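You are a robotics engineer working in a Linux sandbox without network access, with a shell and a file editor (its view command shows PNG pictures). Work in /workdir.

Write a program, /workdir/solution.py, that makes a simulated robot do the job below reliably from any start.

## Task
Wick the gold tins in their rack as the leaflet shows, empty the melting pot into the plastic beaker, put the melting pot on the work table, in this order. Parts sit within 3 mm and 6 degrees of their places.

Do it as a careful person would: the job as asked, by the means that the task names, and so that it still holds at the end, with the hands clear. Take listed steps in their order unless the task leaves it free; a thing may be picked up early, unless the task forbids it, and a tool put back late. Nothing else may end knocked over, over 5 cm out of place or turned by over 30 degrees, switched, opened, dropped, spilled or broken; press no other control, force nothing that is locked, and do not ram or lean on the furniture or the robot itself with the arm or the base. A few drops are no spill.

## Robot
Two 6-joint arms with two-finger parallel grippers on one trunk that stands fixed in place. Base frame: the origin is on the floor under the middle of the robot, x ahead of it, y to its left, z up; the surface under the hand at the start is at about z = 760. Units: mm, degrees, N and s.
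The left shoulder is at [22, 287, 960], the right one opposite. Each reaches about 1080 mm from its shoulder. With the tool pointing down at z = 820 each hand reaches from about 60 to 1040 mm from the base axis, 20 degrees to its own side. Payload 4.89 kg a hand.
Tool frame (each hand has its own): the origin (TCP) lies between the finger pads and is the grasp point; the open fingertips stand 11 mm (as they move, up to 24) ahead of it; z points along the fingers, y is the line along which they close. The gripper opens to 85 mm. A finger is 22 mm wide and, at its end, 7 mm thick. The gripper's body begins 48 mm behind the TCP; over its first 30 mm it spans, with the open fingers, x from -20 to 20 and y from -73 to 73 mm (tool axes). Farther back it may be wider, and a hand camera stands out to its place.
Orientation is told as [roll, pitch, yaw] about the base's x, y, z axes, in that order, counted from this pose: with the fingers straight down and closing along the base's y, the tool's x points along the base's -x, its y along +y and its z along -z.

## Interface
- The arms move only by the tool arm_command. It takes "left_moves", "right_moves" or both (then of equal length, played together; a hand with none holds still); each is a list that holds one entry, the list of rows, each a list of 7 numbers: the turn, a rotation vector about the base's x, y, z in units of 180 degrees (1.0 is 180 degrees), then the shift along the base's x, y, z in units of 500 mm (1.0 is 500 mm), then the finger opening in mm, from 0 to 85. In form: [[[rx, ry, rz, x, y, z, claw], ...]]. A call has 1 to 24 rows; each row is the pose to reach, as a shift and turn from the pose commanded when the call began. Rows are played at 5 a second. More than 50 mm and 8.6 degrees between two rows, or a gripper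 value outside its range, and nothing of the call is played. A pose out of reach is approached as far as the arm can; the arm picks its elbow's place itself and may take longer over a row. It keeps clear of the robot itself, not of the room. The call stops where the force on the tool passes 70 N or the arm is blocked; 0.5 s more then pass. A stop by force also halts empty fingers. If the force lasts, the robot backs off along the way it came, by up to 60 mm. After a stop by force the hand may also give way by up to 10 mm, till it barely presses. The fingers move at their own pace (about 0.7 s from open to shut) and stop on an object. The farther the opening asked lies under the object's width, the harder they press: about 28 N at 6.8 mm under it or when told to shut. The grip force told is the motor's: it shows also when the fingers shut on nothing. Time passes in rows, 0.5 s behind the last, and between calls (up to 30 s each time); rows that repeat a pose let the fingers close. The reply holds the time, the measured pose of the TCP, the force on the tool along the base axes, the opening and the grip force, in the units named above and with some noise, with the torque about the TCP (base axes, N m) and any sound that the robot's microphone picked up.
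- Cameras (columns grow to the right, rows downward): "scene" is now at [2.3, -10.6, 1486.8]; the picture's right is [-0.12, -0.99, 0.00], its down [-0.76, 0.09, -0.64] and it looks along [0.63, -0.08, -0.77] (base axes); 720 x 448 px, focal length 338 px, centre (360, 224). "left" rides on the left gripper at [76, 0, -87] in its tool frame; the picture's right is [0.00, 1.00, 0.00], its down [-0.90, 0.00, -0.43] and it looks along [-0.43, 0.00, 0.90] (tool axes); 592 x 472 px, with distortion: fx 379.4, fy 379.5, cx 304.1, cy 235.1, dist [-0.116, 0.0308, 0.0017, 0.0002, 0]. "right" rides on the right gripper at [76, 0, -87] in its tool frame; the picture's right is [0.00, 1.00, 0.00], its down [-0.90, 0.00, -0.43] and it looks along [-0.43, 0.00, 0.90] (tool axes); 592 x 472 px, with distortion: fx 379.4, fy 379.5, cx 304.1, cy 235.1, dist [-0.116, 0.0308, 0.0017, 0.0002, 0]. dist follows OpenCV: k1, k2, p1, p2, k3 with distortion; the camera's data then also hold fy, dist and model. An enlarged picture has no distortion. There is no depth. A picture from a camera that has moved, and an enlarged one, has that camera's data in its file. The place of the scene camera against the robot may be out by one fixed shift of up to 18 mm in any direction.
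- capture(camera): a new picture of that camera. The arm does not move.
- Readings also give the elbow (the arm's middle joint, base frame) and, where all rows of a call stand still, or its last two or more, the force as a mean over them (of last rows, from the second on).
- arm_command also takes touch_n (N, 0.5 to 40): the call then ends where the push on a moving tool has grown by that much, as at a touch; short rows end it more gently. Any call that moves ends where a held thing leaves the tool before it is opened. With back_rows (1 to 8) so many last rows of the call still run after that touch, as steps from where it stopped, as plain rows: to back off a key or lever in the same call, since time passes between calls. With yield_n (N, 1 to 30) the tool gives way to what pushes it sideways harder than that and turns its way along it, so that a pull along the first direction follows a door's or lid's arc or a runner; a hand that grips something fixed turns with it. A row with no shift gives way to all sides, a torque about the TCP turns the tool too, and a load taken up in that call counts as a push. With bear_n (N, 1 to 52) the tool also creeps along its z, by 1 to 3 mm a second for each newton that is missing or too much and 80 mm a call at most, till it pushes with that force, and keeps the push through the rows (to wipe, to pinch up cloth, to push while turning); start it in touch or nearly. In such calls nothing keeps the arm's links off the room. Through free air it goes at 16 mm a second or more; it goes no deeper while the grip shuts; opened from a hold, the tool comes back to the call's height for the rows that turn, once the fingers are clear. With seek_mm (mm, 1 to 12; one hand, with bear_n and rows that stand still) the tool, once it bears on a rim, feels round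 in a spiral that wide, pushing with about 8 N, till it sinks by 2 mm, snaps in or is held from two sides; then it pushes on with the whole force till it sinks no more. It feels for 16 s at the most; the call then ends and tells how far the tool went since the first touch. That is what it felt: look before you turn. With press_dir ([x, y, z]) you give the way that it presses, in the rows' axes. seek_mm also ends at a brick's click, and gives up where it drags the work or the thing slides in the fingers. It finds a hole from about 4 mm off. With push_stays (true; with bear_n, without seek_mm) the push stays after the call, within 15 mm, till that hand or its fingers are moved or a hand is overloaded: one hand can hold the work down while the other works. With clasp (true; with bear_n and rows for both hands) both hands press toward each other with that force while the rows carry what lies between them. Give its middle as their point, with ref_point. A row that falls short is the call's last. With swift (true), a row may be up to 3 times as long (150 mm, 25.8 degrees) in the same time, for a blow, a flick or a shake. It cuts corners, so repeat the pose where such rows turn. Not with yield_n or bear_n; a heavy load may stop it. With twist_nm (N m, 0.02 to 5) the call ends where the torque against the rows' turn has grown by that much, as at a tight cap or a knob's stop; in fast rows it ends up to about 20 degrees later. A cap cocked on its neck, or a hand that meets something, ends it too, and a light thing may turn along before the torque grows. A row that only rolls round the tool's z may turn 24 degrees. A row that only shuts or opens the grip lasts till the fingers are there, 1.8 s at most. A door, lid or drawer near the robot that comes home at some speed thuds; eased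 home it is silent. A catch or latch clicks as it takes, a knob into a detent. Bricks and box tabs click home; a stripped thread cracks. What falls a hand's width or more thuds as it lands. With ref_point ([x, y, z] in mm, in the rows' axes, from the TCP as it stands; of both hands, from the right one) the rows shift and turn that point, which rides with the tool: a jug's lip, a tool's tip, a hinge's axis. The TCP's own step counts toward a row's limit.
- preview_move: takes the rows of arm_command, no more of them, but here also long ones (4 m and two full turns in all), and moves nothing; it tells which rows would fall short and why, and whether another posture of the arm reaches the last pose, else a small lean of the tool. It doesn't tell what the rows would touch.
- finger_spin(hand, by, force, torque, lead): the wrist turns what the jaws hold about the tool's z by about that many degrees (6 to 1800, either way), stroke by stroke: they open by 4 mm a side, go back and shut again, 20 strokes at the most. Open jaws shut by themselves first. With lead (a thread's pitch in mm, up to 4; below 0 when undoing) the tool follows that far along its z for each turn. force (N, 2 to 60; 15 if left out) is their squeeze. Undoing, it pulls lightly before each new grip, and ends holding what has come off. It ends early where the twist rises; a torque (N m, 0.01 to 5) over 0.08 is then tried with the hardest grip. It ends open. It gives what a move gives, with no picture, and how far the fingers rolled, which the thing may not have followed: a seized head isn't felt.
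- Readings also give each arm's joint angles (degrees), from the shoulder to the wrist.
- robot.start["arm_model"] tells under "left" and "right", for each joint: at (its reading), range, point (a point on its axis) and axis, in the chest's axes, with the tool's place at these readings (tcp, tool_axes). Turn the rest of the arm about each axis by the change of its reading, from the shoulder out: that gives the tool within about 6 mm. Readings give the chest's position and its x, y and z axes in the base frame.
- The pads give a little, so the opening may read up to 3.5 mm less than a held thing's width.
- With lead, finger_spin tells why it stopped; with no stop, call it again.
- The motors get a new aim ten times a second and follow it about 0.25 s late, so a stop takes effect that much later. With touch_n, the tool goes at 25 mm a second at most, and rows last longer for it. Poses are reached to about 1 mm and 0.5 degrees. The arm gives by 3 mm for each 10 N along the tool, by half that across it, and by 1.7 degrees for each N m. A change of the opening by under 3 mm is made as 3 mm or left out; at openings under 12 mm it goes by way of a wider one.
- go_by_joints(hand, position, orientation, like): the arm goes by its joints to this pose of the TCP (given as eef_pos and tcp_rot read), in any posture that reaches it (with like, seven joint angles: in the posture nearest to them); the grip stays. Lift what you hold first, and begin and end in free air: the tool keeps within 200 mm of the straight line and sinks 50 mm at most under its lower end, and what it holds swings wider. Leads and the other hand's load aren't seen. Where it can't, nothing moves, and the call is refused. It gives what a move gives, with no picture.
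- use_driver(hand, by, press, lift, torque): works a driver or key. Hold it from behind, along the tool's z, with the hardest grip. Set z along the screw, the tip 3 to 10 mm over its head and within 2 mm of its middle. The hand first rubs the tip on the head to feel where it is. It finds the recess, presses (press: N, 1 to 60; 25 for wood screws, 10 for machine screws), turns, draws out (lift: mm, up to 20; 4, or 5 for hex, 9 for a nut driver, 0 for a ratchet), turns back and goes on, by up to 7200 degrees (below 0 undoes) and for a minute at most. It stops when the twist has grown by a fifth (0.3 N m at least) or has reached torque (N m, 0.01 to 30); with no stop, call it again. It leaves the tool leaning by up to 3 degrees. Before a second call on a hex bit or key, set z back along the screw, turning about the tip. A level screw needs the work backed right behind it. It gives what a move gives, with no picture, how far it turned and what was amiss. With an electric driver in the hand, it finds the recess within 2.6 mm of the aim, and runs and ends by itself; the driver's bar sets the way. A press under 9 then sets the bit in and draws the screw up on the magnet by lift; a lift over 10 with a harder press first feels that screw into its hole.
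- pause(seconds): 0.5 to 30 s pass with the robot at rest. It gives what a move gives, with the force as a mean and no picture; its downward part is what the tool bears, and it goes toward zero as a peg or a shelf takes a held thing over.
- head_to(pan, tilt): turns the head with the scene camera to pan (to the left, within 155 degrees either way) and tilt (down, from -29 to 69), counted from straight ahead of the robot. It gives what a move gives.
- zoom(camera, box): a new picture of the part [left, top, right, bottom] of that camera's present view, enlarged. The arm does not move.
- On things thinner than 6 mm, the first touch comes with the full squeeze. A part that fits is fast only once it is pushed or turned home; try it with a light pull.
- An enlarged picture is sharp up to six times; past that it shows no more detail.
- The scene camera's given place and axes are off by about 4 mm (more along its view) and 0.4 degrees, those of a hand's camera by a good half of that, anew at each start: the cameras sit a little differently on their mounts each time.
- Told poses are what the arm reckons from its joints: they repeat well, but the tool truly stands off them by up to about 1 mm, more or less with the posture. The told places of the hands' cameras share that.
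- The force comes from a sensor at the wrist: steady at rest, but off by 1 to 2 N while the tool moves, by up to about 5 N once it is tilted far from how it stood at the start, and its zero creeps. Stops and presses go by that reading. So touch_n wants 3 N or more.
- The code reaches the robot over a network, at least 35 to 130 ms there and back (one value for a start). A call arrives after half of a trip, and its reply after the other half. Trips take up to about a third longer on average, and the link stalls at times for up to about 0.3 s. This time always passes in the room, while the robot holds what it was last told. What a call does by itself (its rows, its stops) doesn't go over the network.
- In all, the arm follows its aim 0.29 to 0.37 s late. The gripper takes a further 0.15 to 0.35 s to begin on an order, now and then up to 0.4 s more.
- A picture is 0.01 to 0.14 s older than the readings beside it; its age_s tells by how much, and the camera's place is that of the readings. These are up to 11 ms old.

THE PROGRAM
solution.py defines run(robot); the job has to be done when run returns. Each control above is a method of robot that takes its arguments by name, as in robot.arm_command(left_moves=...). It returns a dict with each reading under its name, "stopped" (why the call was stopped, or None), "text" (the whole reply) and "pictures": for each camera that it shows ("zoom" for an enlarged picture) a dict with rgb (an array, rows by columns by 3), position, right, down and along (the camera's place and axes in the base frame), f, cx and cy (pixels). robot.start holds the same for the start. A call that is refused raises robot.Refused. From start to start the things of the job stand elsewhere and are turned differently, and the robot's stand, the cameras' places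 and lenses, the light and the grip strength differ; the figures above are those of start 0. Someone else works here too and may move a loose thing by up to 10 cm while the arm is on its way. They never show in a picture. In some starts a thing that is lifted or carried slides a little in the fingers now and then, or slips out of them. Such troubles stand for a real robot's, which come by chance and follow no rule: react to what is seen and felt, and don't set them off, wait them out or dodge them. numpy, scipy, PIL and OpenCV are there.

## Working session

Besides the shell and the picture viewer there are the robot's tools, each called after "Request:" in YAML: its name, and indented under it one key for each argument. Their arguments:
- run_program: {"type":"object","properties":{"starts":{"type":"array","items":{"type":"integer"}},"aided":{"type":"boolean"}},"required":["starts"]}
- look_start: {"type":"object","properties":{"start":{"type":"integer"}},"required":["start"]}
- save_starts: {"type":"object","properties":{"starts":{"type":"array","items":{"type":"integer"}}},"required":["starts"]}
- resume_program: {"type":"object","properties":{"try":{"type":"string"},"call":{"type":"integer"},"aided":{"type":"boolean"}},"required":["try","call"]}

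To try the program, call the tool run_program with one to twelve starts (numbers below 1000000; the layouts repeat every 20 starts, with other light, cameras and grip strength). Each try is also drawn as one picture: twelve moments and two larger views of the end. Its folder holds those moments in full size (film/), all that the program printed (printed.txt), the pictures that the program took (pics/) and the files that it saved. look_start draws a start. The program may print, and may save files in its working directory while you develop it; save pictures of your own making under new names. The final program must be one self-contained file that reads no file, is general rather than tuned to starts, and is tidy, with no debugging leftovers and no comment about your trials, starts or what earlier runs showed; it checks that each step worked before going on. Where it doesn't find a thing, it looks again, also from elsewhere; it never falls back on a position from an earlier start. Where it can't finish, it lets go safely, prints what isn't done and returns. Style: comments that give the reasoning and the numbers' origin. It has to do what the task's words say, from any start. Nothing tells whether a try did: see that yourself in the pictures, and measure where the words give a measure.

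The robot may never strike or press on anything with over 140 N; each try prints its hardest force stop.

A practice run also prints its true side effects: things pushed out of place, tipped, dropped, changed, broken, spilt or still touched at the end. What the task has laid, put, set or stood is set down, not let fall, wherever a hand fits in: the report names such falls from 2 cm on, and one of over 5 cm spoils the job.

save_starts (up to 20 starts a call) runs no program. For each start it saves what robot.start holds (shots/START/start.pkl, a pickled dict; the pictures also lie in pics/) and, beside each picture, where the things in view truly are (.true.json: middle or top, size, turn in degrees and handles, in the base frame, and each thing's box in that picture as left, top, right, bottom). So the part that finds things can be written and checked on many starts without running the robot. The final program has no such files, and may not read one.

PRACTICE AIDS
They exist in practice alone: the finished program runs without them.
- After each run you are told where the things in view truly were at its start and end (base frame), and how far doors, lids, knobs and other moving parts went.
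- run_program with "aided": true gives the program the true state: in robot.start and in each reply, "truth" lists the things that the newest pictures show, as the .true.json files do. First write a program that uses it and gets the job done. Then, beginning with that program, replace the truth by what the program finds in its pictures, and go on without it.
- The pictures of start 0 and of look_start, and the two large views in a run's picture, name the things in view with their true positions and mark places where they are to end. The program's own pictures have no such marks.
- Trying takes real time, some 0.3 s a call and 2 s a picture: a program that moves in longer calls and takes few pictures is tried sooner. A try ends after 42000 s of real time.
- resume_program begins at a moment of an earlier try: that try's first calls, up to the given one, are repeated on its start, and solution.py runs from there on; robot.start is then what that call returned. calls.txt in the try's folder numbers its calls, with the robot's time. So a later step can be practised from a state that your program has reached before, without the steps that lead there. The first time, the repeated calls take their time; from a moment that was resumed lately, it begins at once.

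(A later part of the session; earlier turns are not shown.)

```bash
cd /workdir; cat src/a_base.py src/d_room.py
```

```text
import contextlib
import copy
import dataclasses
import itertools

import cv2
import numpy as np
from scipy import ndimage
from scipy.optimize import least_squares
from scipy.spatial import KDTree
from scipy.spatial.transform import Rotation

UP = np.array([0.0, 0.0, 1.0])
TOOL_DOWN = np.diag([-1.0, 1.0, -1.0])  # the tool's axes at roll = pitch = yaw = 0
MOUNT = np.array([75.7, 0.0, -87.1])  # a hand's camera in the tool's frame: the task's figure, refined
FLIPPED = (0, 0, 0, 110, 0, -90, 0)  # joint angles of a posture with the wrist turned over
FELL_SHORT = "it fell short of its aim"


class Trouble(Exception):
    """A step that can't be finished; the text says what is amiss."""


class Lost(Trouble):
    """A thing isn't where it should be: at its place, in the fingers or on its seat."""


class NoWay(Trouble):
    """A pose that an arm can't get to."""


def turn(axis, degrees):
    return Rotation.from_rotvec(np.radians(degrees) * np.asarray(axis, float)).as_matrix()


def spin(degrees):
    return turn(UP, degrees)


def wrap(degrees, period=360.0):
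    return (degrees + period / 2) % period - period / 2


def unit(v):
    return v / (np.linalg.norm(v, axis=-1, keepdims=True) + 1e-12)


def heading(v):
    return float(np.degrees(np.arctan2(v[1], v[0])))


def apart(a, b):
    """Distance as seen from above."""
    return np.linalg.norm(np.asarray(a)[..., :2] - np.asarray(b)[..., :2], axis=-1)


def tool_axes(yaw, lean=0.0, roll=0.0):
    """The tool's axes. It leans about its closing line; a positive lean raises the camera."""
    return spin(yaw) @ turn([1, 0, 0], roll) @ turn([0, 1, 0], lean) @ TOOL_DOWN


def tool_angles(axes, near_yaw):
    yaw, roll, lean = Rotation.from_matrix(axes @ TOOL_DOWN).as_euler("ZXY", degrees=True)
    return np.array([near_yaw + wrap(yaw - near_yaw), lean, roll])


def fingertip(opening):
    """How far the fingertips stand ahead of the TCP (measured by touching the table)."""
    return float(np.interp(opening, [0, 20, 36, 44, 60, 85], [24, 24.3, 22.9, 22, 19, 10.8]))


class View:
    """One picture with its camera."""

    def __init__(self, picture):
        self.rgb = picture.get("rgb")
        self.eye = np.array(picture["position"], float)
        u, _, vt = np.linalg.svd(np.array([picture[k] for k in ("right", "down", "along")], float).T)
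        self.axes = u @ vt
        self.f = np.array([picture["f"], picture.get("fy", picture["f"])], float)
        # The told centre counts from a pixel's corner, OpenCV from its middle.
        self.centre = np.array([picture["cx"], picture["cy"]], float) - 0.5
        self.dist = np.array(picture.get("dist", np.zeros(5)), float)
        self.size = np.array(self.rgb.shape[1::-1])
        self.tcp = self.tool = self.opening = None  # set for a hand's camera
        self.cache = {}

    def corrected(self, error):
        """The view with its camera shifted (mm) and turned (degrees) in the camera's own axes."""
        view = copy.copy(self)
        view.eye = self.eye + self.axes @ error[:3]
        view.axes = self.axes @ Rotation.from_rotvec(np.radians(error[3:6])).as_matrix()
        return view

    def in_hand(self):
        """The view of a hand's camera, told in the tool's frame."""
        view = copy.copy(self)
        view.eye, view.axes = (self.eye - self.tcp) @ self.tool, self.tool.T @ self.axes
        view.tcp, view.tool = np.zeros(3), np.eye(3)
        return view

    def depth(self, points):
        return (np.asarray(points, float) - self.eye) @ self.axes[:, 2]

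    def project(self, points):
        q = (np.asarray(points, float) - self.eye) @ self.axes
        z = np.maximum(q[..., 2], 1e-3)
        # Clipped, as the lens polynomial would fold far points back into the picture.
        x, y = np.clip(q[..., 0] / z, -3, 3), np.clip(q[..., 1] / z, -3, 3)
        k1, k2, p1, p2, k3 = self.dist
        r = np.minimum(x * x + y * y, 2.0)
        gain = 1 + r * (k1 + r * (k2 + r * k3))
        bent = [x * gain + 2 * p1 * x * y + p2 * (r + 2 * x * x), y * gain + p1 * (r + 2 * y * y) + 2 * p2 * x * y]
        return np.stack(bent, -1) * self.f + self.centre

    def rays(self, pixels):
        matrix = np.array([[self.f[0], 0, self.centre[0]], [0, self.f[1], self.centre[1]], [0, 0, 1]])
        flat = cv2.undistortPointsIter(np.array(pixels, float).reshape(-1, 1, 2), matrix, self.dist, None, None,
                                       (cv2.TERM_CRITERIA_COUNT, 12, 0)).reshape(-1, 2)
        return unit(np.c_[flat, np.ones(len(flat))] @ self.axes.T)

    def on_level(self, pixels, z):
        rays = self.rays(pixels)
        return self.eye + rays * ((z - self.eye[2]) / np.minimum(rays[:, 2], -1e-3))[:, None]


class Arm:
    """One arm with its gripper and camera. A pose is a TCP position and (yaw, lean, roll)."""

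    def __init__(self, robot, name):
        self.robot, self.name = robot, name
        self.model = robot.start["arm_model"][name]
        self.chest = np.array(robot.start["chest position"], float)
        self.shoulder = self.chest + self.model["point"][0]
        self.read(robot.start)
        self.aim_pos, self.aim_axes = self.pos, self.axes  # rows count from the pose last commanded
        self.angles = np.array([robot.start[name + "_tcp_rot"][2], 0.0, 0.0])
        self.claw, self.flipped = 85.0, False
        self.lens = View(robot.start["pictures"][name])
        # The camera's told place stands off the told TCP by a shift that doesn't turn with the tool.
        self.told_shift = self.lens.eye - self.pos - self.axes @ MOUNT
        self.mount_axes = self.axes.T @ self.lens.axes
        self.camera_error = np.zeros(6)

    def read(self, reply):
        self.pos = np.array(reply[self.name + "_eef_pos"], float)
        self.axes = Rotation.from_euler("xyz", reply[self.name + "_tcp_rot"], degrees=True).as_matrix() @ TOOL_DOWN
        self.joints = np.array(reply[self.name + "_joint angles"], float)
        self.opening = reply[self.name + "_opening"]
        self.squeeze = reply[self.name + "_grip_force"]
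        self.force = np.array(reply[self.name + "_contact_force"], float)

    def rows_for(self, poses):
        return {self.name + "_moves": [[
            np.r_[Rotation.from_matrix(tool_axes(*angles) @ self.aim_axes.T).as_rotvec() / np.pi,
                  (pos - self.aim_pos) / 500, self.claw].tolist() for pos, angles in poses]]}

    def reaches(self, poses):
        """Whether the arm could go through these poses, 24 at most, without meeting the robot itself."""
        return "fall short" not in self.robot.preview_move(**self.rows_for(poses))["text"]

    def follow(self, poses, **options):
        """Plays the poses, one a row. Returns why the arm stopped early, or None."""
        for first in range(0, len(poses), 24):
            part = poses[first:first + 24]
            reply = self.robot.arm_command(**self.rows_for(part), **options)
            self.read(reply)
            pos, angles = part[-1]
            askew = np.degrees(Rotation.from_matrix(tool_axes(*angles) @ self.axes.T).magnitude())
            if reply["stopped"] or np.linalg.norm(self.pos - pos) > 6 or askew > 6:
                off = [np.linalg.norm(p - self.pos) + 100 * np.linalg.norm(tool_axes(*a) - self.axes) for p, a in part]
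                self.aim_pos, self.aim_axes = self.pos, self.axes
                self.angles = np.array(part[int(np.argmin(off))][1], float)
                if "left the tool" in (reply["stopped"] or ""):
                    raise Lost(f"the {self.name} hand lost its load")
                return reply["stopped"] or FELL_SHORT
            self.aim_pos, self.aim_axes, self.angles = np.array(pos, float), tool_axes(*angles), np.array(angles, float)
        return None

    def line_to(self, pos, angles, step, turn_step):
        """Rows for a straight move that eases in and out; the steps are those at its fastest."""
        pos, angles = np.array(pos, float), np.array(angles, float)
        steps = max(np.linalg.norm(pos - self.aim_pos) / step, np.abs(angles - self.angles).sum() / turn_step)
        count = int(np.ceil(steps)) + (3 if steps > 2 else 1)
        pace = np.minimum(np.minimum(np.arange(1, count + 1), np.arange(count, 0, -1)) / 2.5, 1)
        return [(self.aim_pos + t * (pos - self.aim_pos), self.angles + t * (angles - self.angles))
                for t in np.cumsum(pace) / pace.sum()]

    def move(self, pos, angles=None, step=40.0, turn_step=7.0, **options):
        rows = self.line_to(pos, self.angles if angles is None else angles, step, turn_step)
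        return self.follow(rows + rows[-1:], **options)  # the last row twice, to be at rest for a picture

    def sink(self, point, place, heights, most_tilt):
        """Brings a point of the tool down over a place, through these heights above it. The arm shifts in
        whole millimetres and turns in half degrees, so a slight tilt about the TCP makes up the last fraction."""
        upright, tilt = self.aim_axes, np.zeros(2)
        for height in heights:
            lever = self.axes @ point
            per_degree = np.radians(-lever[2])
            miss = place + height * UP - self.pos - lever
            miss[:2] += per_degree * tilt
            shift = np.where(np.abs(miss) > 0.65, miss.round(), 0)
            tilt = np.clip(np.round(2 * (miss - shift)[:2] / per_degree) / 2, -most_tilt, most_tilt)
            stopped = self.move(self.aim_pos + shift, tool_angles(turn([tilt[1], -tilt[0], 0], 1) @ upright, self.angles[0]), touch_n=4.0)
            if stopped:
                return stopped
        return None

    def grip(self, opening):
        """Six rows: the fingers begin up to 0.75 s late and need up to 0.7 s."""
        self.claw = float(opening)
        return self.follow([(self.aim_pos, self.angles)] * 6)

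    def weigh(self):
        """The upward force on the resting tool."""
        self.read(self.robot.pause(seconds=0.8))
        return self.force[2]

    def flip(self, pos, angles):
        """Turns the wrist over on the way to a pose, so that the hand can point ahead with its camera on top."""
        joints = self.solve(pos, angles, FLIPPED)
        if joints is None:
            raise Trouble(f"the {self.name} arm can't turn its wrist over")
        rot = Rotation.from_matrix(tool_axes(*angles) @ TOOL_DOWN).as_euler("xyz", degrees=True)
        reply = self.robot.go_by_joints(hand=self.name, position=np.array(pos, float).tolist(), orientation=rot.tolist(),
                                        like=joints.tolist())
        self.read(reply)
        if reply["stopped"]:
            raise Trouble(f"the {self.name} arm was stopped while turning its wrist over")
        self.aim_pos, self.aim_axes, self.angles = self.pos, self.axes, np.array(angles, float)
        self.flipped = True

    def camera_at(self, target, distance, yaw, slant):
        """The pose that points the camera at a target, slant degrees off straight down towards the yaw."""
        own_slant = np.degrees(np.arccos(self.mount_axes[2, 2]))
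        angles = (yaw + 180, own_slant + slant, 0.0) if self.flipped else (yaw, own_slant - slant, 0.0)
        axes = tool_axes(*angles)
        return np.asarray(target) - distance * axes @ self.mount_axes[:, 2] - axes @ MOUNT, angles

    def look(self, around=None, margin=0.0):
        """A picture: all of the view, or enlarged to the given points with a margin (mm)."""
        if around is None:
            view = View(self.robot.capture(camera=self.name)["pictures"][self.name])
        else:
            lens = copy.copy(self.lens)
            lens.eye, lens.axes = self.pos + self.axes @ MOUNT, self.axes @ self.mount_axes
            around = np.reshape(around, (-1, 3))
            pixels = lens.project(around)
            pad = margin * lens.f[0] / max(lens.depth(around).min(), 50)
            low, high = np.maximum(pixels.min(0) - pad, 0), np.minimum(pixels.max(0) + pad, lens.size)
            half = lens.size * np.clip(((high - low) / lens.size).max(), 1 / 6, 0.95) / 2  # sharp up to six times
            middle = np.clip((low + high) / 2, half, lens.size - half)
            box = np.r_[middle - half, middle + half].round().tolist()
            view = View(self.robot.zoom(camera=self.name, box=box)["pictures"]["zoom"])
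        view.eye -= self.told_shift
        view.tool = view.axes @ self.mount_axes.T
        view.tcp = view.eye - view.tool @ MOUNT
        view.opening = self.opening
        return view.corrected(self.camera_error)

    def links(self, joints):
        """TCP, tool axes and each joint's axis and point at these joint angles."""
        rot, shift, axes, points = np.eye(3), self.chest, [], []
        for axis, point, change in zip(np.array(self.model["axis"]), np.array(self.model["point"]),
                                       joints - self.model["at"]):
            axes.append(rot @ axis)
            points.append(rot @ point + shift)
            step = turn(axis, change)
            rot, shift = rot @ step, shift + rot @ (point - step @ point)
        return rot @ self.model["tcp"] + shift, rot @ np.array(self.model["tool_axes"]).T, np.array(axes), np.array(points)

    def solve(self, pos, angles, near=None):
        """Joint angles for a pose, in the present posture or that of near; None if the arm can't."""
        joints, wanted = np.array(self.joints if near is None else near, float), tool_axes(*angles)
        if near is None:  # the wrist has to unwind the long way where the yaw asks for it
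            joints[6] += (angles[0] - self.angles[0]) * np.sign(self.links(joints)[2][6, 2])
        for _ in range(40):
            tcp, tool, axes, points = self.links(joints)
            miss = np.r_[(pos - tcp) / 300, Rotation.from_matrix(wanted @ tool.T).as_rotvec()]
            if np.abs(miss).max() < 2e-3:
                low, high = np.array(self.model["range"]).T
                inside = (joints > low + 4) & (joints < high - 4) | (low == high)
                return joints if inside.all() and abs(joints[3]) > 30 else None  # a stretched elbow follows badly
            jacobian = np.vstack([np.cross(axes, tcp - points).T / 300, axes.T])
            change = np.linalg.solve(jacobian.T @ jacobian + 1e-3 * np.eye(7), jacobian.T @ miss)
            joints += np.degrees(change * min(1, 0.5 / np.abs(change).max()))
        return None
# ---------------------------------------------------------------- keeping clear
# An obstacle is an array of balls (x, y, z, radius). Big or tippy things get a margin in their radius.

HAND_BOXES = [((-53, -39, -200), (39, 39, -80)), ((38, -17, -126), (102, 17, -80))]  # the gripper's base; the camera


def balls(thing, outlines, radius):
    points = thing.at(np.vstack(outlines)[:, :3])
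    return np.c_[points, np.full(len(points), radius)]


def leaflet_balls(leaflet):
    """A tent 420 mm long: the board up to its top, 265 mm high, and the strut behind it."""
    return balls(leaflet, [stroke((foot, y, 0), (156, y, 268), 26) for foot in (0, 193) for y in np.arange(0, -421, -15)], 14)


def beaker_balls(beaker):
    return balls(beaker, [ring(0, 0, -z, BEAKER_RADIUS + 7 * (z == 0), 30) for z in range(0, 90, 10)], 10)


def pot_balls(pot, radius=10):
    """The bowl with its spouts, the handle, and the hook across from it."""
    return balls(pot, [ring(0, 0, -z, r, 48) for z, r in ((0, 73), (15, 60), (30, 56), (45, 52), (56, 42))]
                 + [HANDLE, ring(11 - HANDLE_END, 0, 0, 11, 8), stroke((70, 0, 0), (100, 0, -10), 4)], radius)


def rack_balls(rack):
    pins = [balls(rack, [stroke(pin + low * UP, pin + high * UP, 6) for pin in PINS], radius)
            for low, high, radius in ((RACK_TOP, PIN_SHOULDER - 3, 6.5), (PIN_SHOULDER, PIN_TOP, 3))]
    # The block is taken 6 mm low, or the fingers' small gap over it would hide their gap to the pins.
    return np.vstack(pins + [balls(rack, [stroke((x, -60, RACK_TOP - 6), (x, 60, RACK_TOP - 6), 20) for x in np.linspace(-86, 86, 29)], 0)])


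def clearance(arm, pos, angles, opening, obstacles, load=None, near=None):
    """The least gap (mm) that the hand, its load (a box in the tool's frame), the wrist and the forearm have
    to the obstacles and the boards on the table. Minus infinity where the arm can't take the pose."""
    joints = arm.solve(pos, angles, near)
    if joints is None:
        return -np.inf
    axes = tool_axes(*angles)
    corners = np.array([corner for box in HAND_BOXES for corner in itertools.product(*zip(*box))])
    gaps = [min(100.0, pos[2] + (corners @ axes[2]).min() - TABLE - BOARD_TOP)]
    close = obstacles[np.linalg.norm(obstacles[:, :3] - pos, axis=1) < 300]
    if len(close):
        local = (close[:, :3] - pos) @ axes
        for low, high in finger_boxes(opening) + HAND_BOXES + ([] if load is None else [load]):
            gaps.append((np.linalg.norm(local - np.clip(local, low, high), axis=1) - close[:, 3]).min())
    # The links are tubes of 42 mm radius; the wrist's last two axes cross 242 mm behind the TCP.
    elbow, forearm, wrist = arm.links(joints)[3][3:6]
    cross = pos - 242 * axes[:, 2]
    tubes = [(elbow, forearm), (forearm - 0.2 * (wrist - forearm), wrist), (wrist - 0.15 * (cross - wrist), cross),
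             (cross - 20 * axes[:, 2], cross + 60 * axes[:, 2])]
    gaps.append(np.array(tubes)[..., 2].min() - 42 - TABLE - BOARD_TOP)
    for start, end in tubes if len(obstacles) else []:
        share = np.clip((obstacles[:, :3] - start) @ (end - start) / ((end - start) ** 2).sum(), 0, 1)
        gaps.append((np.linalg.norm(obstacles[:, :3] - start - np.outer(share, end - start), axis=1) - obstacles[:, 3]).min() - 42)
    return float(min(gaps))


def route(arm, pos, angles, obstacles, load=None):
    """The stops of a clear way to a pose: straight if it can be, else over a higher level, turning on
    the way, first or last. None if there is no such way."""
    start, begin = arm.aim_pos, arm.angles
    pos, angles = np.array(pos, float), np.array(angles, float)
    opening = max(arm.opening, arm.claw)

    def gap(at, turned):
        return clearance(arm, at, turned, opening, obstacles, load)

    def clear(stops):
        for (a, from_angles), (b, to_angles) in zip([(start, begin)] + stops, stops):
            count = int(np.linalg.norm(b - a) / 20 + np.abs(to_angles - from_angles).sum() / 10) + 2
            if any(gap(a + t * (b - a), from_angles + t * (to_angles - from_angles)) < wanted
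                   for t in np.linspace(0, 1, count)[1:]):
                return False
        return True

    wanted = max(min(8.0, gap(start, begin) - 1, gap(pos, angles) - 1), -8.0)
    ways = [[(pos, angles)], [(start, angles), (pos, angles)], [(pos, begin), (pos, angles)]]
    for level in max(start[2], pos[2]) + np.array([0, 40, 100, 200]):
        above_start, above_end = np.r_[start[:2], level], np.r_[pos[:2], level]
        ways += [[(above_start, begin)] + middle + [(above_end, angles), (pos, angles)]
                 for middle in ([], [(above_start, angles)], [(above_end, begin)])]
    return next(filter(clear, ways), None)
```

```bash
cd /workdir; cat src/e_job.py
```

```text
# ---------------------------------------------------------------- what is where

@dataclasses.dataclass(eq=False)
class Kind:
    """How a kind of part is seen, held and seated."""

    name: str
    half_size: tuple
    outline: object
    spot: object  # finds upright ones
    least_score: float  # that spot gives a true one
    levels: tuple  # the heights that it may stand at: (beside the rack, on the rack)
    spot_fallen: object
    least_support: float  # that a fit gives a true one
    wide: float  # the opening to come down with
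    shut: float  # the opening to hold with
    grip_height: float  # of the fingertips over the part's foot
    side_grip: tuple  # for a lying part: the fingertips' height over its foot and their reach past its axis
    most_lean: float  # of the tool when seating it
    seats: list  # in the rack's frame
    slack: float  # how far from its seat it may sit

    @property
    def is_round(self):
        return self.half_size[0] == self.half_size[1]

    def middle(self, thing):
        return thing.at(self.half_size[2] * UP)

    def corners(self, thing):
        """Points that a part lies within."""
        around = ring(0, 0, 0, 1.05, 12)[:, :2] if self.is_round else itertools.product((-1, 1), (-1, 1))
        return thing.at(np.array([(x, y, z) for x, y in around for z in (0, 2)]) * self.half_size)

    def fit_freely(self, guess, views):
        thing = fit(self.outline, guess, views, (4, 4, 4, 10, 10, 10), (5, 2.5, 1.2, 0.8))
        thing.support -= 0.1  # a fit with more freedom has to be clearly better than an upright one
        return thing

    def measure(self, guess, views):
        """Fits a part to several pictures: upright, or leaning a little."""
        fits = [fit(self.outline, guess, views, (3, 3, 3, 0, 0, 0 if self.is_round else 3))]
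        for way in range(0, 360, 60) if fits[0].support < 0.7 else ():
            axes = turn(spin(way)[:, 0], 10) @ guess.axes
            fits.append(self.fit_freely(Thing(self.middle(guess) - self.half_size[2] * axes[:, 2], axes), views))
        return max(fits, key=lambda thing: thing.support)

    def balls(self, thing):
        if self is WICK:
            return balls(thing, [stroke((0, 0, 0), (0, 0, WICK_HEIGHT), 10)], 4)
        if self is TIN:
            return balls(thing, [ring(0, 0, z, TIN_RADIUS, 30) for z in (0, TIN_HEIGHT / 2, TIN_HEIGHT)], 0)
        return balls(thing, [oblong(*self.half_size[:2], BAR_HEIGHT, 4)], 0)


# A tin is foil, so the jaws are asked for just 3 mm under its width. They take its upper 9 mm, as it sinks
# 8 mm into the rack; leaning by over 15 degrees, a fingertip's corner would meet the rack first.
TIN = Kind("tin", (TIN_RADIUS, TIN_RADIUS, TIN_HEIGHT / 2), tin_outline,
           spot=spot_tins, least_score=0.7, levels=((BOARD_FLOOR, 0.0), (POCKET_FLOOR, RACK_TOP)),
           spot_fallen=fallen_tins, least_support=0.5, wide=52, shut=35, grip_height=10, side_grip=(1, 9),
           most_lean=15, seats=[(x, y, z) for x, y, z in POCKETS.tolist()], slack=2.5)
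# A wick is taken by its top, so the fingers stay over the tin and hide little of the tab. It has 2.4 mm of play
# in the bar's hole, of which the bar's own error may take 0.9.
WICK = Kind("wick", (TAB_RADIUS, TAB_RADIUS, WICK_HEIGHT / 2), wick_outline,
            spot=spot_wicks, least_score=0.4, levels=((1.0, BOARD_TOP - 2), (WICK_FLOOR, RACK_TOP)),
            spot_fallen=fallen_wicks, least_support=0.55, wide=18, shut=0, grip_height=27, side_grip=(6, 3.3),
            most_lean=30, seats=[(x, y, WICK_FLOOR) for x, y, _ in POCKETS.tolist()], slack=1.5)
# A bar is taken by its middle, between the wicks.
BAR = Kind("bar", (82, 8, BAR_HEIGHT / 2), BAR_OUTLINE,
           spot=spot_bars, least_score=0.7, levels=((RAIL_TOP, 0.0), (PIN_SHOULDER,)),
           spot_fallen=fallen_bars, least_support=0.62, wide=30, shut=12, grip_height=0.5, side_grip=(0, 0),
           most_lean=30, seats=[(0, y, PIN_SHOULDER) for y in (-31, 31)], slack=2.5)


class Bench:
    """What is known of the table, how to find out more, and how to move over it."""

    def __init__(self, robot):
        self.robot = robot
        self.left, self.right = Arm(robot, "left"), Arm(robot, "right")
        self.table = {self.left: TABLE, self.right: TABLE}
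        self.rack = self.beaker = self.pot = self.leaflet = None
        self.loose = {TIN: [], WICK: [], BAR: []}  # parts that wait
        self.placed = {TIN: {}, WICK: {}, BAR: {}}  # by seat, in the rack's frame
        self.store = {}  # about where each kind of part was found
        self.homes = {}  # for each kind, flat places to set it aside on

    # ------------------------------------------------------------ moving

    def obstacles(self, *without):
        found = [np.zeros((0, 4))]
        for thing, shape in ((self.leaflet, leaflet_balls), (self.beaker, beaker_balls), (self.pot, pot_balls), (self.rack, rack_balls)):
            if thing is not None and thing not in without:
                found.append(shape(thing))
        for kind in self.loose:
            found += [kind.balls(thing) for thing in self.loose[kind] if thing not in without]
            found += [kind.balls(thing.carried_by(self.rack.pos, self.rack.axes)) for thing in self.placed[kind].values()]
        return np.vstack(found)

    def travel(self, arm, pos, angles, load=None, **pace):
        """Goes by a clear way; load is a box in the tool's frame."""
        stops = route(arm, pos, angles, self.obstacles(), load)
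        if stops is None:
            raise NoWay(f"the {arm.name} arm has no clear way")
        for stop, turned in stops:
            if np.linalg.norm(stop - arm.aim_pos) + np.abs(turned - arm.angles).sum() > 0.01:
                stopped = arm.move(stop, turned, **pace)
                if stopped:
                    raise (NoWay if stopped == FELL_SHORT else Trouble)(f"the {arm.name} arm didn't get through: {stopped}")

    def park(self, arm):
        """High up at its own side, out of the scene camera's view of the table and of the other arm's way."""
        arm.claw = 85.0
        side = 1 if arm is self.left else -1
        self.travel(arm, (480, 440 * side, TABLE + 420), (180, 50, 0) if arm.flipped else (0, 0, 0))

    def views_of(self, arm, target, stands, margin=None):
        """Pictures of a place from stands (distance, yaw, slant); those that the arm can't take are left out."""
        views = []
        for stand in stands:
            pos, angles = arm.camera_at(target, *stand)
            if clearance(arm, pos, angles, arm.claw, self.obstacles()) > 8:
                with contextlib.suppress(NoWay):
                    self.travel(arm, pos, angles)
                    views.append(arm.look() if margin is None else arm.look(target, margin))
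        return views

    # ------------------------------------------------------------ finding things

    def overview(self):
        """Rough places from the scene camera, with the head turned further to each side if need be."""
        pan, tilt = self.robot.start["head pan, tilt"]
        for arm in (self.left, self.right):
            self.park(arm)
        for shift in (0, 25, -25):
            if shift:
                self.robot.head_to(pan=pan + shift, tilt=tilt)
            views = [View(self.robot.capture(camera="scene")["pictures"]["scene"])]
            middle, half = (550, 0), (300, 520)  # what the hands can reach of the table
            rack = spot_rack(views, middle, half, TABLE)
            if self.rack is None and rack.support > 0.72:
                self.rack = rack
            for kind in (TIN, BAR):
                things = kind.spot(views, middle, half, TABLE + kind.levels[0][0])[:len(kind.seats)]
                places = [thing.pos for thing in things if thing.support > kind.least_score]
                if places and kind not in self.store:
                    self.store[kind] = np.mean(places, 0)
            if self.rack is not None and len(self.store) == 2:
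                self.store[WICK] = self.store[BAR] - [30, 0, 0]  # the wicks stand round the bars' board
                return spot_pot(views, (720, 250), 280, TABLE + HOT_PLATE + POT_DEPTH)[0]
        raise Trouble("the rack, the tins and the bars aren't all in sight")

    def calibrated(self, arm, views):
        result = calibrate(views, TABLE)
        if result is None:
            raise Trouble(f"the {arm.name} camera sees too little of the cloth to measure with")
        arm.camera_error, self.table[arm] = result
        return [view.corrected(arm.camera_error) for view in views]

    def survey_left(self):
        """The left hand's camera measures itself, the tins, the pot and the beaker, all from well above them."""
        pot = self.overview()
        arm, tins = self.left, self.store[TIN]
        between = (tins + pot.pos) / 2 * [1, 1, 0] + [20, -30, TABLE + 60]
        back = self.views_of(arm, between + [0, 100, 0], [(420, 0, 15)])
        back += self.views_of(arm, between, [(400, 40, 38), (420, 0, 25), (400, -40, 38)])
        views = self.calibrated(arm, back + self.views_of(arm, tins, [(340, -60, 30), (300, 0, 20), (330, 70, 15)]))
        self.look_at_rack(arm)
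        self.note(arm, TIN, views[len(back):], tins, 160)
        self.homes[TIN] = self.homes[WICK] = list(self.loose[TIN])
        self.find_pot(views[:len(back)], between)
        self.find_beaker(arm, views[:len(back)], between, 280)

    def survey_right(self):
        """The right hand's camera measures the leaflet first, from above its top, as the wrist works close to it."""
        arm, board = self.right, self.store[WICK] * [1, 1, 0] + TABLE * UP
        views = []
        for shift in ((60, -230, 130), (60, -330, 160), (160, -200, 160)):
            for along, stand in ((-50, (400, -30, 30)), (0, (400, -50, 45)), (60, (400, -75, 40))):
                views += self.views_of(arm, board + shift + [along, 0, 0], [stand])
            self.leaflet = find_leaflet(views, TABLE)
            if self.leaflet is not None:
                break
        else:
            raise Trouble("the leaflet isn't in sight, so the right arm can't keep clear of it")
        far = len(views)
        views = self.calibrated(arm, views + self.views_of(arm, board, [(330, -130, 35), (330, -90, 42), (330, -45, 42), (300, 0, 25)]))
        self.leaflet = find_leaflet(views[:far], self.table[arm]) or self.leaflet
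        for kind in (BAR, WICK):
            self.note(arm, kind, views[far:], board, 160)
        self.homes[BAR] = list(self.loose[BAR])

    def find_pot(self, views, middle):
        """It stands on the hot plate, unless it has slipped from the hand."""
        arm = self.left
        rims = self.table[arm] + POT_DEPTH + np.array([HOT_PLATE, 0])
        for shift in ((0, 0, 0), (100, 150, 0), (100, -100, 0), None):
            for rim in rims if views else []:
                for guess in spot_pot(views, middle, 300, rim)[:2]:
                    pot = fit(POT_OUTLINE, guess, views, (4, 4, 0, 0, 0, 3))
                    if guess.support > 0.55 and pot.support > 0.4:
                        self.pot = pot
                        return
            if shift is not None:
                views = self.views_of(arm, np.r_[middle[:2], rims[0]] + shift, [(330, 25, 25), (330, -25, 25)])
        raise Trouble("the melting pot isn't in sight")

    def measure_beaker(self, arm, guess):
        """Books the beaker if it shows at about this place from two sides, as one picture can deceive.
        The hand stays at the second stand."""
        yaw, views = heading(guess.pos - arm.shoulder), []
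        for distance, side, slant in ((300, -35, 30), (330, 35, 40), (400, 0, 45), (470, -22, 52), (470, 22, 52),
                                      (560, -12, 56), (560, 12, 58)):
            if len(views) < 2:
                views += self.views_of(arm, guess.pos - 30 * UP, [(distance, yaw + side, slant)], 75)
        beaker = fit_beaker(guess, views) if len(views) == 2 else Thing(guess.pos)
        print("  beaker", arm.name, guess.pos.round(), beaker.pos.round(1), round(beaker.tilt), round(beaker.support, 2))
        if beaker.support > BEAKER_SHOWS:
            self.beaker = beaker
        return beaker.support > BEAKER_SHOWS

    def find_beaker(self, arm, views, middle, half):
        """The clear beaker is faint from afar, so the likeliest places are looked at closely."""
        table = self.table[arm]
        for shift in ((0, 0, 0), (0, 120, 0), (0, -120, 0), None):
            guesses = spot_beaker(views, middle, half, table)[:3] if len(views) > 1 else []
            if any(self.measure_beaker(arm, guess) for guess in guesses if guess.support > 0.3):
                return
            if shift is not None:
                yaw = heading(middle - arm.shoulder)
                stands = [(420, yaw + 30, 42), (380, yaw, 28), (420, yaw - 30, 42), (520, yaw, 52)]
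                views = self.views_of(arm, np.r_[middle[:2], table + 60] + shift, stands, half + 50)
        raise Trouble("the beaker isn't in sight")

    def measure_rack(self, arm, load=None):
        """Measures the rack anew, as it is loose. False if the picture doesn't show it well enough."""
        view = arm.look()
        if load is not None:
            blank(open_view(view), view, arm.pos + load @ arm.axes.T)
        edges = np.vstack([RACK_EDGE, SHOULDERS] + [ring(*seat[:2], RACK_TOP, 20, 28) for seat in TIN.seats if seat not in self.placed[TIN]])
        # The bars hide much of the rack, so their own edges have to stand in.
        bars = [np.c_[bar.at(BAR_OUTLINE[:, :3]), BAR_OUTLINE[:, 3:]] for bar in self.placed[BAR].values()]

        def best_near(guess):
            bare = np.ones_like(open_view(view))
            for kind in (TIN, BAR):
                for thing in self.placed[kind].values():
                    blank(bare, view, guess.at(kind.corners(thing)))
            outline = np.vstack([edges[sample(bare, view.project(guess.at(edges[:, :3]))[None])[0] > 0.99]] + bars)
            # Several starts, as the rack's lower edge runs close beside its upper one.
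            starts = [Thing(guess.pos + [x, y, 0], guess.axes) for x, y in ((0, 0), (2.5, 0), (-2.5, 0), (0, 2.5), (0, -2.5))]
            return max((fit(outline, start, [view], (4, 4, 1, 0, 0, 4)) for start in starts), key=lambda rack: rack.support)

        rack = best_near(self.rack)
        if rack.support < 0.8:
            guess = spot_rack_edges([view], self.rack.pos, 110, self.table[arm])
            guess.axes = spin(self.rack.yaw + wrap(guess.yaw - self.rack.yaw, 180))
            if apart(guess.pos, self.rack.pos) < 130:  # nobody moves it further
                rack = max(rack, best_near(guess), key=lambda rack: rack.support)
        print("  rack", rack.pos.round(2), round(rack.yaw, 1), round(rack.support, 2))
        if rack.support > 0.7:
            self.rack = rack
        return rack.support > 0.7

    def look_at_rack(self, arm):
        """Measures the rack with an empty hand; from higher up and from other sides if need be."""
        away = heading(self.rack.pos - arm.shoulder)
        for stand in ((260, 0, 20), (260, -50, 20), (330, away, 35), (380, 0, 20), (380, -60, 20), (420, away, 45)):
            with contextlib.suppress(NoWay):
                self.travel(arm, *arm.camera_at(self.rack.at(RACK_TOP * UP), *stand))
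                if self.measure_rack(arm):
                    return
        raise Trouble("the rack can't be made out")

    def on_rack(self, points):
        """Whether any of these points is over the rack."""
        return bool((np.abs((points - self.rack.pos) @ self.rack.axes)[..., :2] < (88, 60)).all(-1).any())

    def book(self, kind, seat, thing):
        """Books a part as placed if it sits on this seat."""
        local = thing.seen_from(self.rack.pos, self.rack.axes)
        in_line = kind.is_round or abs(wrap(local.yaw, 180)) < 3
        if apart(local.pos, seat) < kind.slack and abs(local.pos[2] - seat[2]) < 2.5 and local.tilt < 4 and in_line:
            self.placed[kind][seat] = local
        return seat in self.placed[kind]

    def note(self, arm, kind, views, middle, half, fallen=False):
        """Renews what is known of the loose parts of a kind within half mm of a place."""
        if len(views) < 2:
            return
        found = []
        for on_rack, levels in enumerate(kind.levels):
            for level in levels:
                found += [kind.measure(guess, views) for guess in kind.spot(views, middle, half, self.table[arm] + level)
                          if guess.support > kind.least_score and self.on_rack(guess.pos) == on_rack]
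        if fallen:
            found += [kind.fit_freely(guess, views) for guess in kind.spot_fallen(views, middle, half, self.table[arm])]
        loose = [thing for thing in self.loose[kind] if np.abs(thing.pos - middle)[:2].max() > half - 10]
        taken = [kind.middle(thing) for thing in loose] + [self.rack.at(kind.middle(thing)) for thing in self.placed[kind].values()]
        taken += [self.rack.at(pin + z * UP) for pin in PINS for z in (RACK_TOP, PIN_SHOULDER, PIN_TOP)] * (kind is WICK)
        for thing in sorted(found, key=lambda thing: -thing.support):
            alone = all(np.linalg.norm(kind.middle(thing) - place) > max(14, kind.half_size[1]) for place in taken)
            if thing.support > kind.least_support and alone:
                loose.append(thing)
                taken.append(kind.middle(thing))
        self.loose[kind] = loose
        print("  note", kind.name, middle.round(), len(views), [(kind.middle(t).round(1).tolist(), round(t.tilt), round(t.support, 2)) for t in loose])

    def find(self, arm, kind, place):
        """Looks for the parts that aren't accounted for: first at this place, then wherever else they may be."""
        if arm.pos[2] < TABLE + 130:
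            arm.move(np.r_[arm.aim_pos[:2], TABLE + 130], step=10.0)
        arm.claw = 85.0
        self.look_at_rack(arm)
        rack, store = self.rack.pos, self.store[kind]
        around = [centre + [ahead, 0, 0] for ahead in (0, 130, -130) for centre in (store, rack)]
        for middle in [place] + around + [store + 130 * unit(store - rack), rack - 130 * unit(store - rack)]:
            middle = np.r_[middle[:2], self.table[arm] + 10]
            stands = [(330, yaw, slant) for yaw, slant in ((-100, 38), (-50, 38), (0, 25), (60, 20))]
            self.note(arm, kind, self.views_of(arm, middle, stands, 110 + kind.half_size[0]), middle, 115, fallen=True)
            if len(self.loose[kind]) + len(self.placed[kind]) >= len(kind.seats):
                return
        if not self.loose[kind]:  # else the missing one may yet show, under another
            raise Trouble(f"a {kind.name} is nowhere to be seen")
```

```bash
cd /workdir; cat dev/log.py; cat dev/exp9.py; cat dev/t27.py; cat dev/ed.py; ls runs | tail -20; ls runs/033_start222; tail -60 src/g_pouring.py
```

```text
# ---- dev logging
import pickle as _pk, sys as _sys, traceback as _tb
np.set_printoptions(suppress=True); _LOG=[]; _run=run; _fit=fit; _out=open('dev.txt','w')
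def _p(*a): print(*a,file=_out,flush=True)
print0=print
def _vd(v): return {k:x for k,x in v.__dict__.items() if k!='cache'}
_T=[0]
def fit(outline,guess,views,*a,**k):
    r=_fit(outline,guess,views,*a,**k); who=_sys._getframe(1).f_code.co_name
    name=outline.__name__ if callable(outline) else next((n for n,x in globals().items() if x is outline),'?')
    _LOG.append((who,name,[_vd(v) for v in views],guess.__dict__.copy(),r.__dict__.copy()))
    if who not in('<listcomp>','<genexpr>','fit_beaker') and not(who=='measure' and a[0][3]): _p(len(_LOG)-1,'t%.0f'%_T[0],who,name,r.pos.round(2),'d',(r.pos-guess.pos).round(2),'rot',np.degrees(Rotation.from_matrix(r.axes@guess.axes.T).as_rotvec()).round(1),'s%.2f'%r.support)
    return r
_MOVES=[]; _follow=Arm.follow
def _f(s,poses,**k):
    try: return _follow(s,poses,**k)
    finally: _MOVES.append((_sys._getframe(2).f_code.co_name,s.name,_T[0],np.array(poses[-1][0]),np.array(poses[-1][1]),s.pos,s.axes,s.joints,s.force,s.opening,s.squeeze,k))
Arm.follow=_f
class _P:
    def __init__(s,r): s.r=r; s.n=0
    def __getattr__(s,n):
        f=getattr(s.r,n)
        if n in('start','Refused'): return f
        def g(**k):
            r=f(**k); s.n+=1; _T[0]=r.get('time',_T[0])
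            if r.get('stopped') and 'as much as was asked' not in r['stopped']: _p('   call',s.n,'t%.0f'%_T[0],'STOP',r['stopped'][:200])
            snd=[l for l in r.get('text','').split('\n') if 'sound' in l.lower() or 'hear' in l.lower()]
            if snd: _p('   call',s.n,snd)
            return r
        return g
def run(robot):
    global print
    P=_P(robot)
    def print(*a,**k):
        if 'file' in k: return print0(*a,**k)
        _p('   call',P.n,*a)
        if not str(a[0]).startswith(' '): print0(*a)
    try: _run(P)
    except Exception: _p(_tb.format_exc()); print0(_tb.format_exc()[-100:])
    _pk.dump(_LOG,open('fits.pkl','wb')); _pk.dump(_MOVES,open('moves.pkl','wb'))


# ---- dev: forced drops with a leaning hand, so that parts land lying
_run9=run
def run(robot):
    rng=np.random.default_rng(int(abs(robot.start['left_eef_pos'][0]*10))+SEED); n={}
    when={TIN:[rng.integers(0,4)],WICK:rng.choice(6,2,replace=False),BAR:[rng.integers(0,2)]}
    put=Placer.put
    def put2(s,seat):
        i=n[s.kind]=n.get(s.kind,-1)+1; arm=s.arm
        if i in when[s.kind]:
            frac=rng.uniform(0,1.1); goal=s.bench.rack.at(seat); at=arm.aim_pos+frac*(goal-arm.aim_pos)*[1,1,0]; at[2]=TABLE+(115 if frac>.4 else 85)
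            lean=0 if s.kind is BAR else rng.choice([0,55,55]) if s.kind is TIN else 55
            for yaw in (arm.angles[0],-90,-150,90,0):
                with contextlib.suppress(NoWay):
                    s.bench.travel(arm,at,(yaw,lean,0)); break
            print("  FAULT drop",s.kind.name,round(frac,2),arm.angles.round()); arm.grip(s.kind.wide+10)
            raise Lost("forced")
        return put(s,seat)
    Placer.put=put2
    Pourer.pour=Pourer.put_away=lambda s:None
    _run9(robot)
SEED=0
from util import *
class R: pass
def bench_for(s):
    r=R(); r.start=pickle.load(open(f'/workdir/shots/{s%20}/start.pkl','rb')); return Bench(r)
def setarm(arm,m):
    arm.aim_pos,arm.angles,arm.pos,arm.axes,arm.joints,arm.opening=m[3],m[4],m[5],m[6],m[7],m[9]; arm.aim_axes=tool_axes(*arm.angles); arm.claw=0
if __name__=='__main__':
    b=bench_for(15); M=pickle.load(open('/workdir/runs/026_start15/moves.pkl','rb')); F=fits('026_start15')
    m=[m for m in M if m[1]=='left'][-1]; setarm(b.left,m); print(m[3],m[4],m[7])
    b.beaker=[f[4] for f in F if f[1] is BEAKER_OUTLINE][-1]; b.rack=Thing([440,-12,760],spin(-81))
    p=Pourer(b); p.held=max([f[4] for f in F[-24:]],key=lambda t:t.support)
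    pos,ang=p.pose_for([0,0,0],np.array([617,-124,760.4+195]),20); print(pos,ang)
    a=b.left
    for t in np.linspace(0,1,11):
        P,A=a.aim_pos+t*(pos-a.aim_pos),a.angles+t*(ang-a.angles)
        print(round(t,1),P,A,clearance(a,P,A,34,b.obstacles()),a.solve(P,A))
def sub(f,a,b,n=1):
    p='/workdir/src/'+f; s=open(p).read(); assert s.count(a)>=1,(f,a); assert n==0 or s.count(a)==n,(s.count(a),a); open(p,'w').write(s.replace(a,b))
def between(f,a,b,new):
    p='/workdir/src/'+f; s=open(p).read(); i=s.index(a); j=s.index(b,i) if b else len(s); open(p,'w').write(s[:i]+new+s[j:])
030_start112
030_start114
030_start117
031_start106
031_start12
031_start14
031_start3
031_start9
032_start201
032_start204
032_start207
032_start210
032_start213
032_start218
033_start221
033_start222
033_start225
033_start228
033_start231
033_start236
calls.txt
dev.txt
film
film.png
fits.pkl
moves.pkl
pics
printed.txt
solution.py
        self.carry(*self.pose_for([0, 0, 0], np.r_[place.pos[:2], self.bench.table[self.arm] + CARRY_LEVEL], place.yaw))

    def lower(self, place, dip=0.0):
        """Lowers the pot until something bears its weight (2.5 N when empty). False if that is too high up."""
        arm = self.arm
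        if arm.move(*self.landing_pose(place, dip, 14, False), step=10.0, turn_step=2.5, touch_n=8.0):
            return False
        borne = arm.weigh() + 1.5
        if arm.move(*self.landing_pose(place, dip, 6, False), step=1.5, touch_n=3.0) or arm.weigh() > borne:
            return False
        for lift in (0, -3, -6, -9):
            pos, angles = self.landing_pose(place, dip, lift, True)
            touched = arm.move(pos, angles, step=1.5, touch_n=7.0)
            w = arm.weigh()
            print("  lower", lift, bool(touched), round(w - borne + 1.5, 1), arm.pos, arm.force)
            if touched or w > borne:
                break
        return arm.pos[2] < pos[2] + 4

    def let_go(self, place):
        self.arm.grip(RELEASE)
        self.held, self.bench.pot = None, place
        self.arm.move(self.arm.pos + RISE * UP, step=8.0)

    def give_up(self):
        """Levels the pot and stands it back where it was."""
        self.level()
        self.carry_over(self.origin)
        with contextlib.suppress(Lost):
            self.measure_held()
        self.lower(self.origin)
        self.let_go(self.origin)


# ---------------------------------------------------------------- the whole job

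def run(robot):
    bench = Bench(robot)
    tins, wicks, bars = Placer(bench, bench.left, TIN), Placer(bench, bench.right, WICK), Placer(bench, bench.right, BAR)
    pourer = Pourer(bench)
    steps = [("seating the tins", lambda: seat_tins(bench, tins)),
             ("standing the wicks and laying the bars", lambda: thread_wicks(bench, wicks, bars)),
             ("emptying the melting pot", pourer.pour),
             ("putting the melting pot on the table", pourer.put_away)]
    for number, (_, step) in enumerate(steps):
        try:
            step()
        except (Trouble, robot.Refused) as trouble:
            print(f"Stopped, as {trouble}. Not done: {', '.join(name for name, _ in steps[number:])}.")
            break
    else:
        print("The tins are wicked, the wax is in the beaker and the melting pot stands on the table.")
    for arm in (bench.right, bench.left):
        try:
            for hand in (tins, wicks, bars, pourer):
                if hand.arm is arm and hand.held is not None:
                    hand.give_up()
            bench.park(arm)
        except (Trouble, robot.Refused) as trouble:
            print(f"The {arm.name} hand couldn't be cleared away, as {trouble}.")
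```

```bash
cd /workdir; for s in 221 222 225 231 236; do echo == $s; grep -E "note|aside|STOP|FAULT|lost|grip|Not done|not done" runs/033_start$s/dev.txt | tail -7 | cut -c1-260; done; grep -n "def finger_boxes" -A14 src/*.py
```

```text
== 221
   call 227   grip 2.4 21.7 [60.  0.  0.] None
   call 247   grip 2.4 21.8 [90.  0.  0.] None
   call 279   grip 16.1 18.0 [-88.   0.   0.] None
   call 280   FAULT drop bar 1.05 [-88.   0.   0.]
   call 281   lost forced [679.1 105.2 875.1]
   call 290   note bar [679. 105. 770.] 3 [([576.9, -130.4, 778.8], 0, 0.82), ([731.1, 106.0, 764.7], 0, 0.72)]
   call 302 Stopped, as there is no room to grip a bar. Not done: standing the wicks and laying the bars, emptying the melting pot, putting the melting pot on the table.
== 222
   call 203   grip 2.3 33.4 [60.  0.  0.] None
   call 223   grip 2.3 33.4 [60.  0.  0.] None
   call 244   grip 2.3 34.0 [-75. -18.   0.] None
   call 245   FAULT drop wick 0.83 [-75.  55.   0.]
   call 246   lost forced [ 502.2 -191.2  875.2]
   call 257   note wick [ 487. -136.  771.] 4 [([497.0, -130.7, 791.8], 54, 0.79)]
   call 257 Stopped, as there is no room to grip a wick. Not done: standing the wicks and laying the bars, emptying the melting pot, putting the melting pot on the table.
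== 225
   call 222   aside [443. 272. 763.] [  0. -42.   0.] [-0.5 -0.6  3.7] stopped in row 12 (right hand): the force on the tool changed by as much as was asked; the commanded pose now lies on the row's line, as far along as the tool got
   call 231   note wick [472. 272. 771.] 2 [([345.7, -252.2, 784.6], 0, 0.87), ([442.8, 271.1, 784.7], 0, 0.94)]
   call 237   grip 2.3 18.7 [105.   0.   0.] None
   call 238   FAULT drop wick 0.8 [105.  55.   0.]
   call 239   lost forced [415.5  42.2 875.1]
   call 251   note wick [431. -13. 771.] 4 [([345.7, -252.2, 784.6], 0, 0.87), ([420.0, 27.4, 785.0], 98, 0.67)]
   call 251 Stopped, as there is no room to grip a wick. Not done: standing the wicks and laying the bars, emptying the melting pot, putting the melting pot on the table.
== 231
   call 270   lost forced [513.5  23.9 875.2]
   call 281   note wick [485. -26. 771.] 4 [([410.9, -258.2, 780.3], 0, 0.8), ([504.1, 7.1, 794.4], 73, 0.72)]
   call 287   grip 2.4 28.0 [61. 48.  0.] None
   call 288   FAULT drop wick 0.65 [61. 55.  0.]
   call 289   lost forced [500.6 -20.2 875. ]
   call 300   note wick [473. -71. 771.] 4 [([410.9, -258.2, 780.3], 0, 0.8), ([503.0, -26.0, 791.6], 57, 0.71)]
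   call 300 Stopped, as there is no room to grip a wick. Not done: standing the wicks and laying the bars, emptying the melting pot, putting the melting pot on the table.
== 236
   call 153   grip 2.4 24.4 [0. 0. 0.] None
   call 173   grip 2.4 23.4 [0. 0. 0.] None
   call 174   FAULT drop wick 0.6 [ 0. 55.  0.]
   call 175   lost forced [450.4   4.3 875.4]
   call 186   note wick [393.   4. 770.] 4 [([389.2, -238.3, 779.8], 0, 0.88), ([395.2, -201.5, 784.1], 0, 0.87), ([433.8, 4.4, 763.8], 101, 0.68)]
   call 193   grip 2.4 23.6 [181. -12.   0.] stopped in row 12 (right hand): the force on the tool changed by as much as was asked; the commanded pose now lies on the row's line, as far along as the tool got
   call 195 Stopped, as the right arm didn't get through: it fell short of its aim. Not done: standing the wicks and laying the bars, emptying the melting pot, putting the melting pot on the table.
src/b_vision.py:3:def finger_boxes(opening):
src/b_vision.py-4-    """Boxes round the fingers and their links, as (low corner, high corner) in the tool's frame."""
src/b_vision.py-5-    tip, gap = fingertip(opening), max(opening, 0) / 2
src/b_vision.py-6-    boxes = [((-11, gap, tip - 38), (11, gap + 7, tip)),
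src/b_vision.py-7-             ((-11, gap + 5, tip - 42), (11, gap + 14, tip - 6)),
src/b_vision.py-8-             ((-18, gap + 2, tip - 60), (18, gap + 34, tip - 39)),
src/b_vision.py-9-             ((-20, max(gap - 12, 0), -92), (20, 74, tip - 60))]
src/b_vision.py-10-    return [box for low, high in boxes
src/b_vision.py-11-            for box in ((low, high), ((low[0], -high[1], low[2]), (high[0], -low[1], high[2])))]
src/b_vision.py-12-
src/b_vision.py-13-
src/b_vision.py-14-def open_view(view):
src/b_vision.py-15-    """1 where a picture shows the room, 0 at its border and where the hand's own fingers are."""
src/b_vision.py-16-    if "open" not in view.cache:
src/b_vision.py-17-        mask = np.zeros(view.rgb.shape[:2], np.float32)
```

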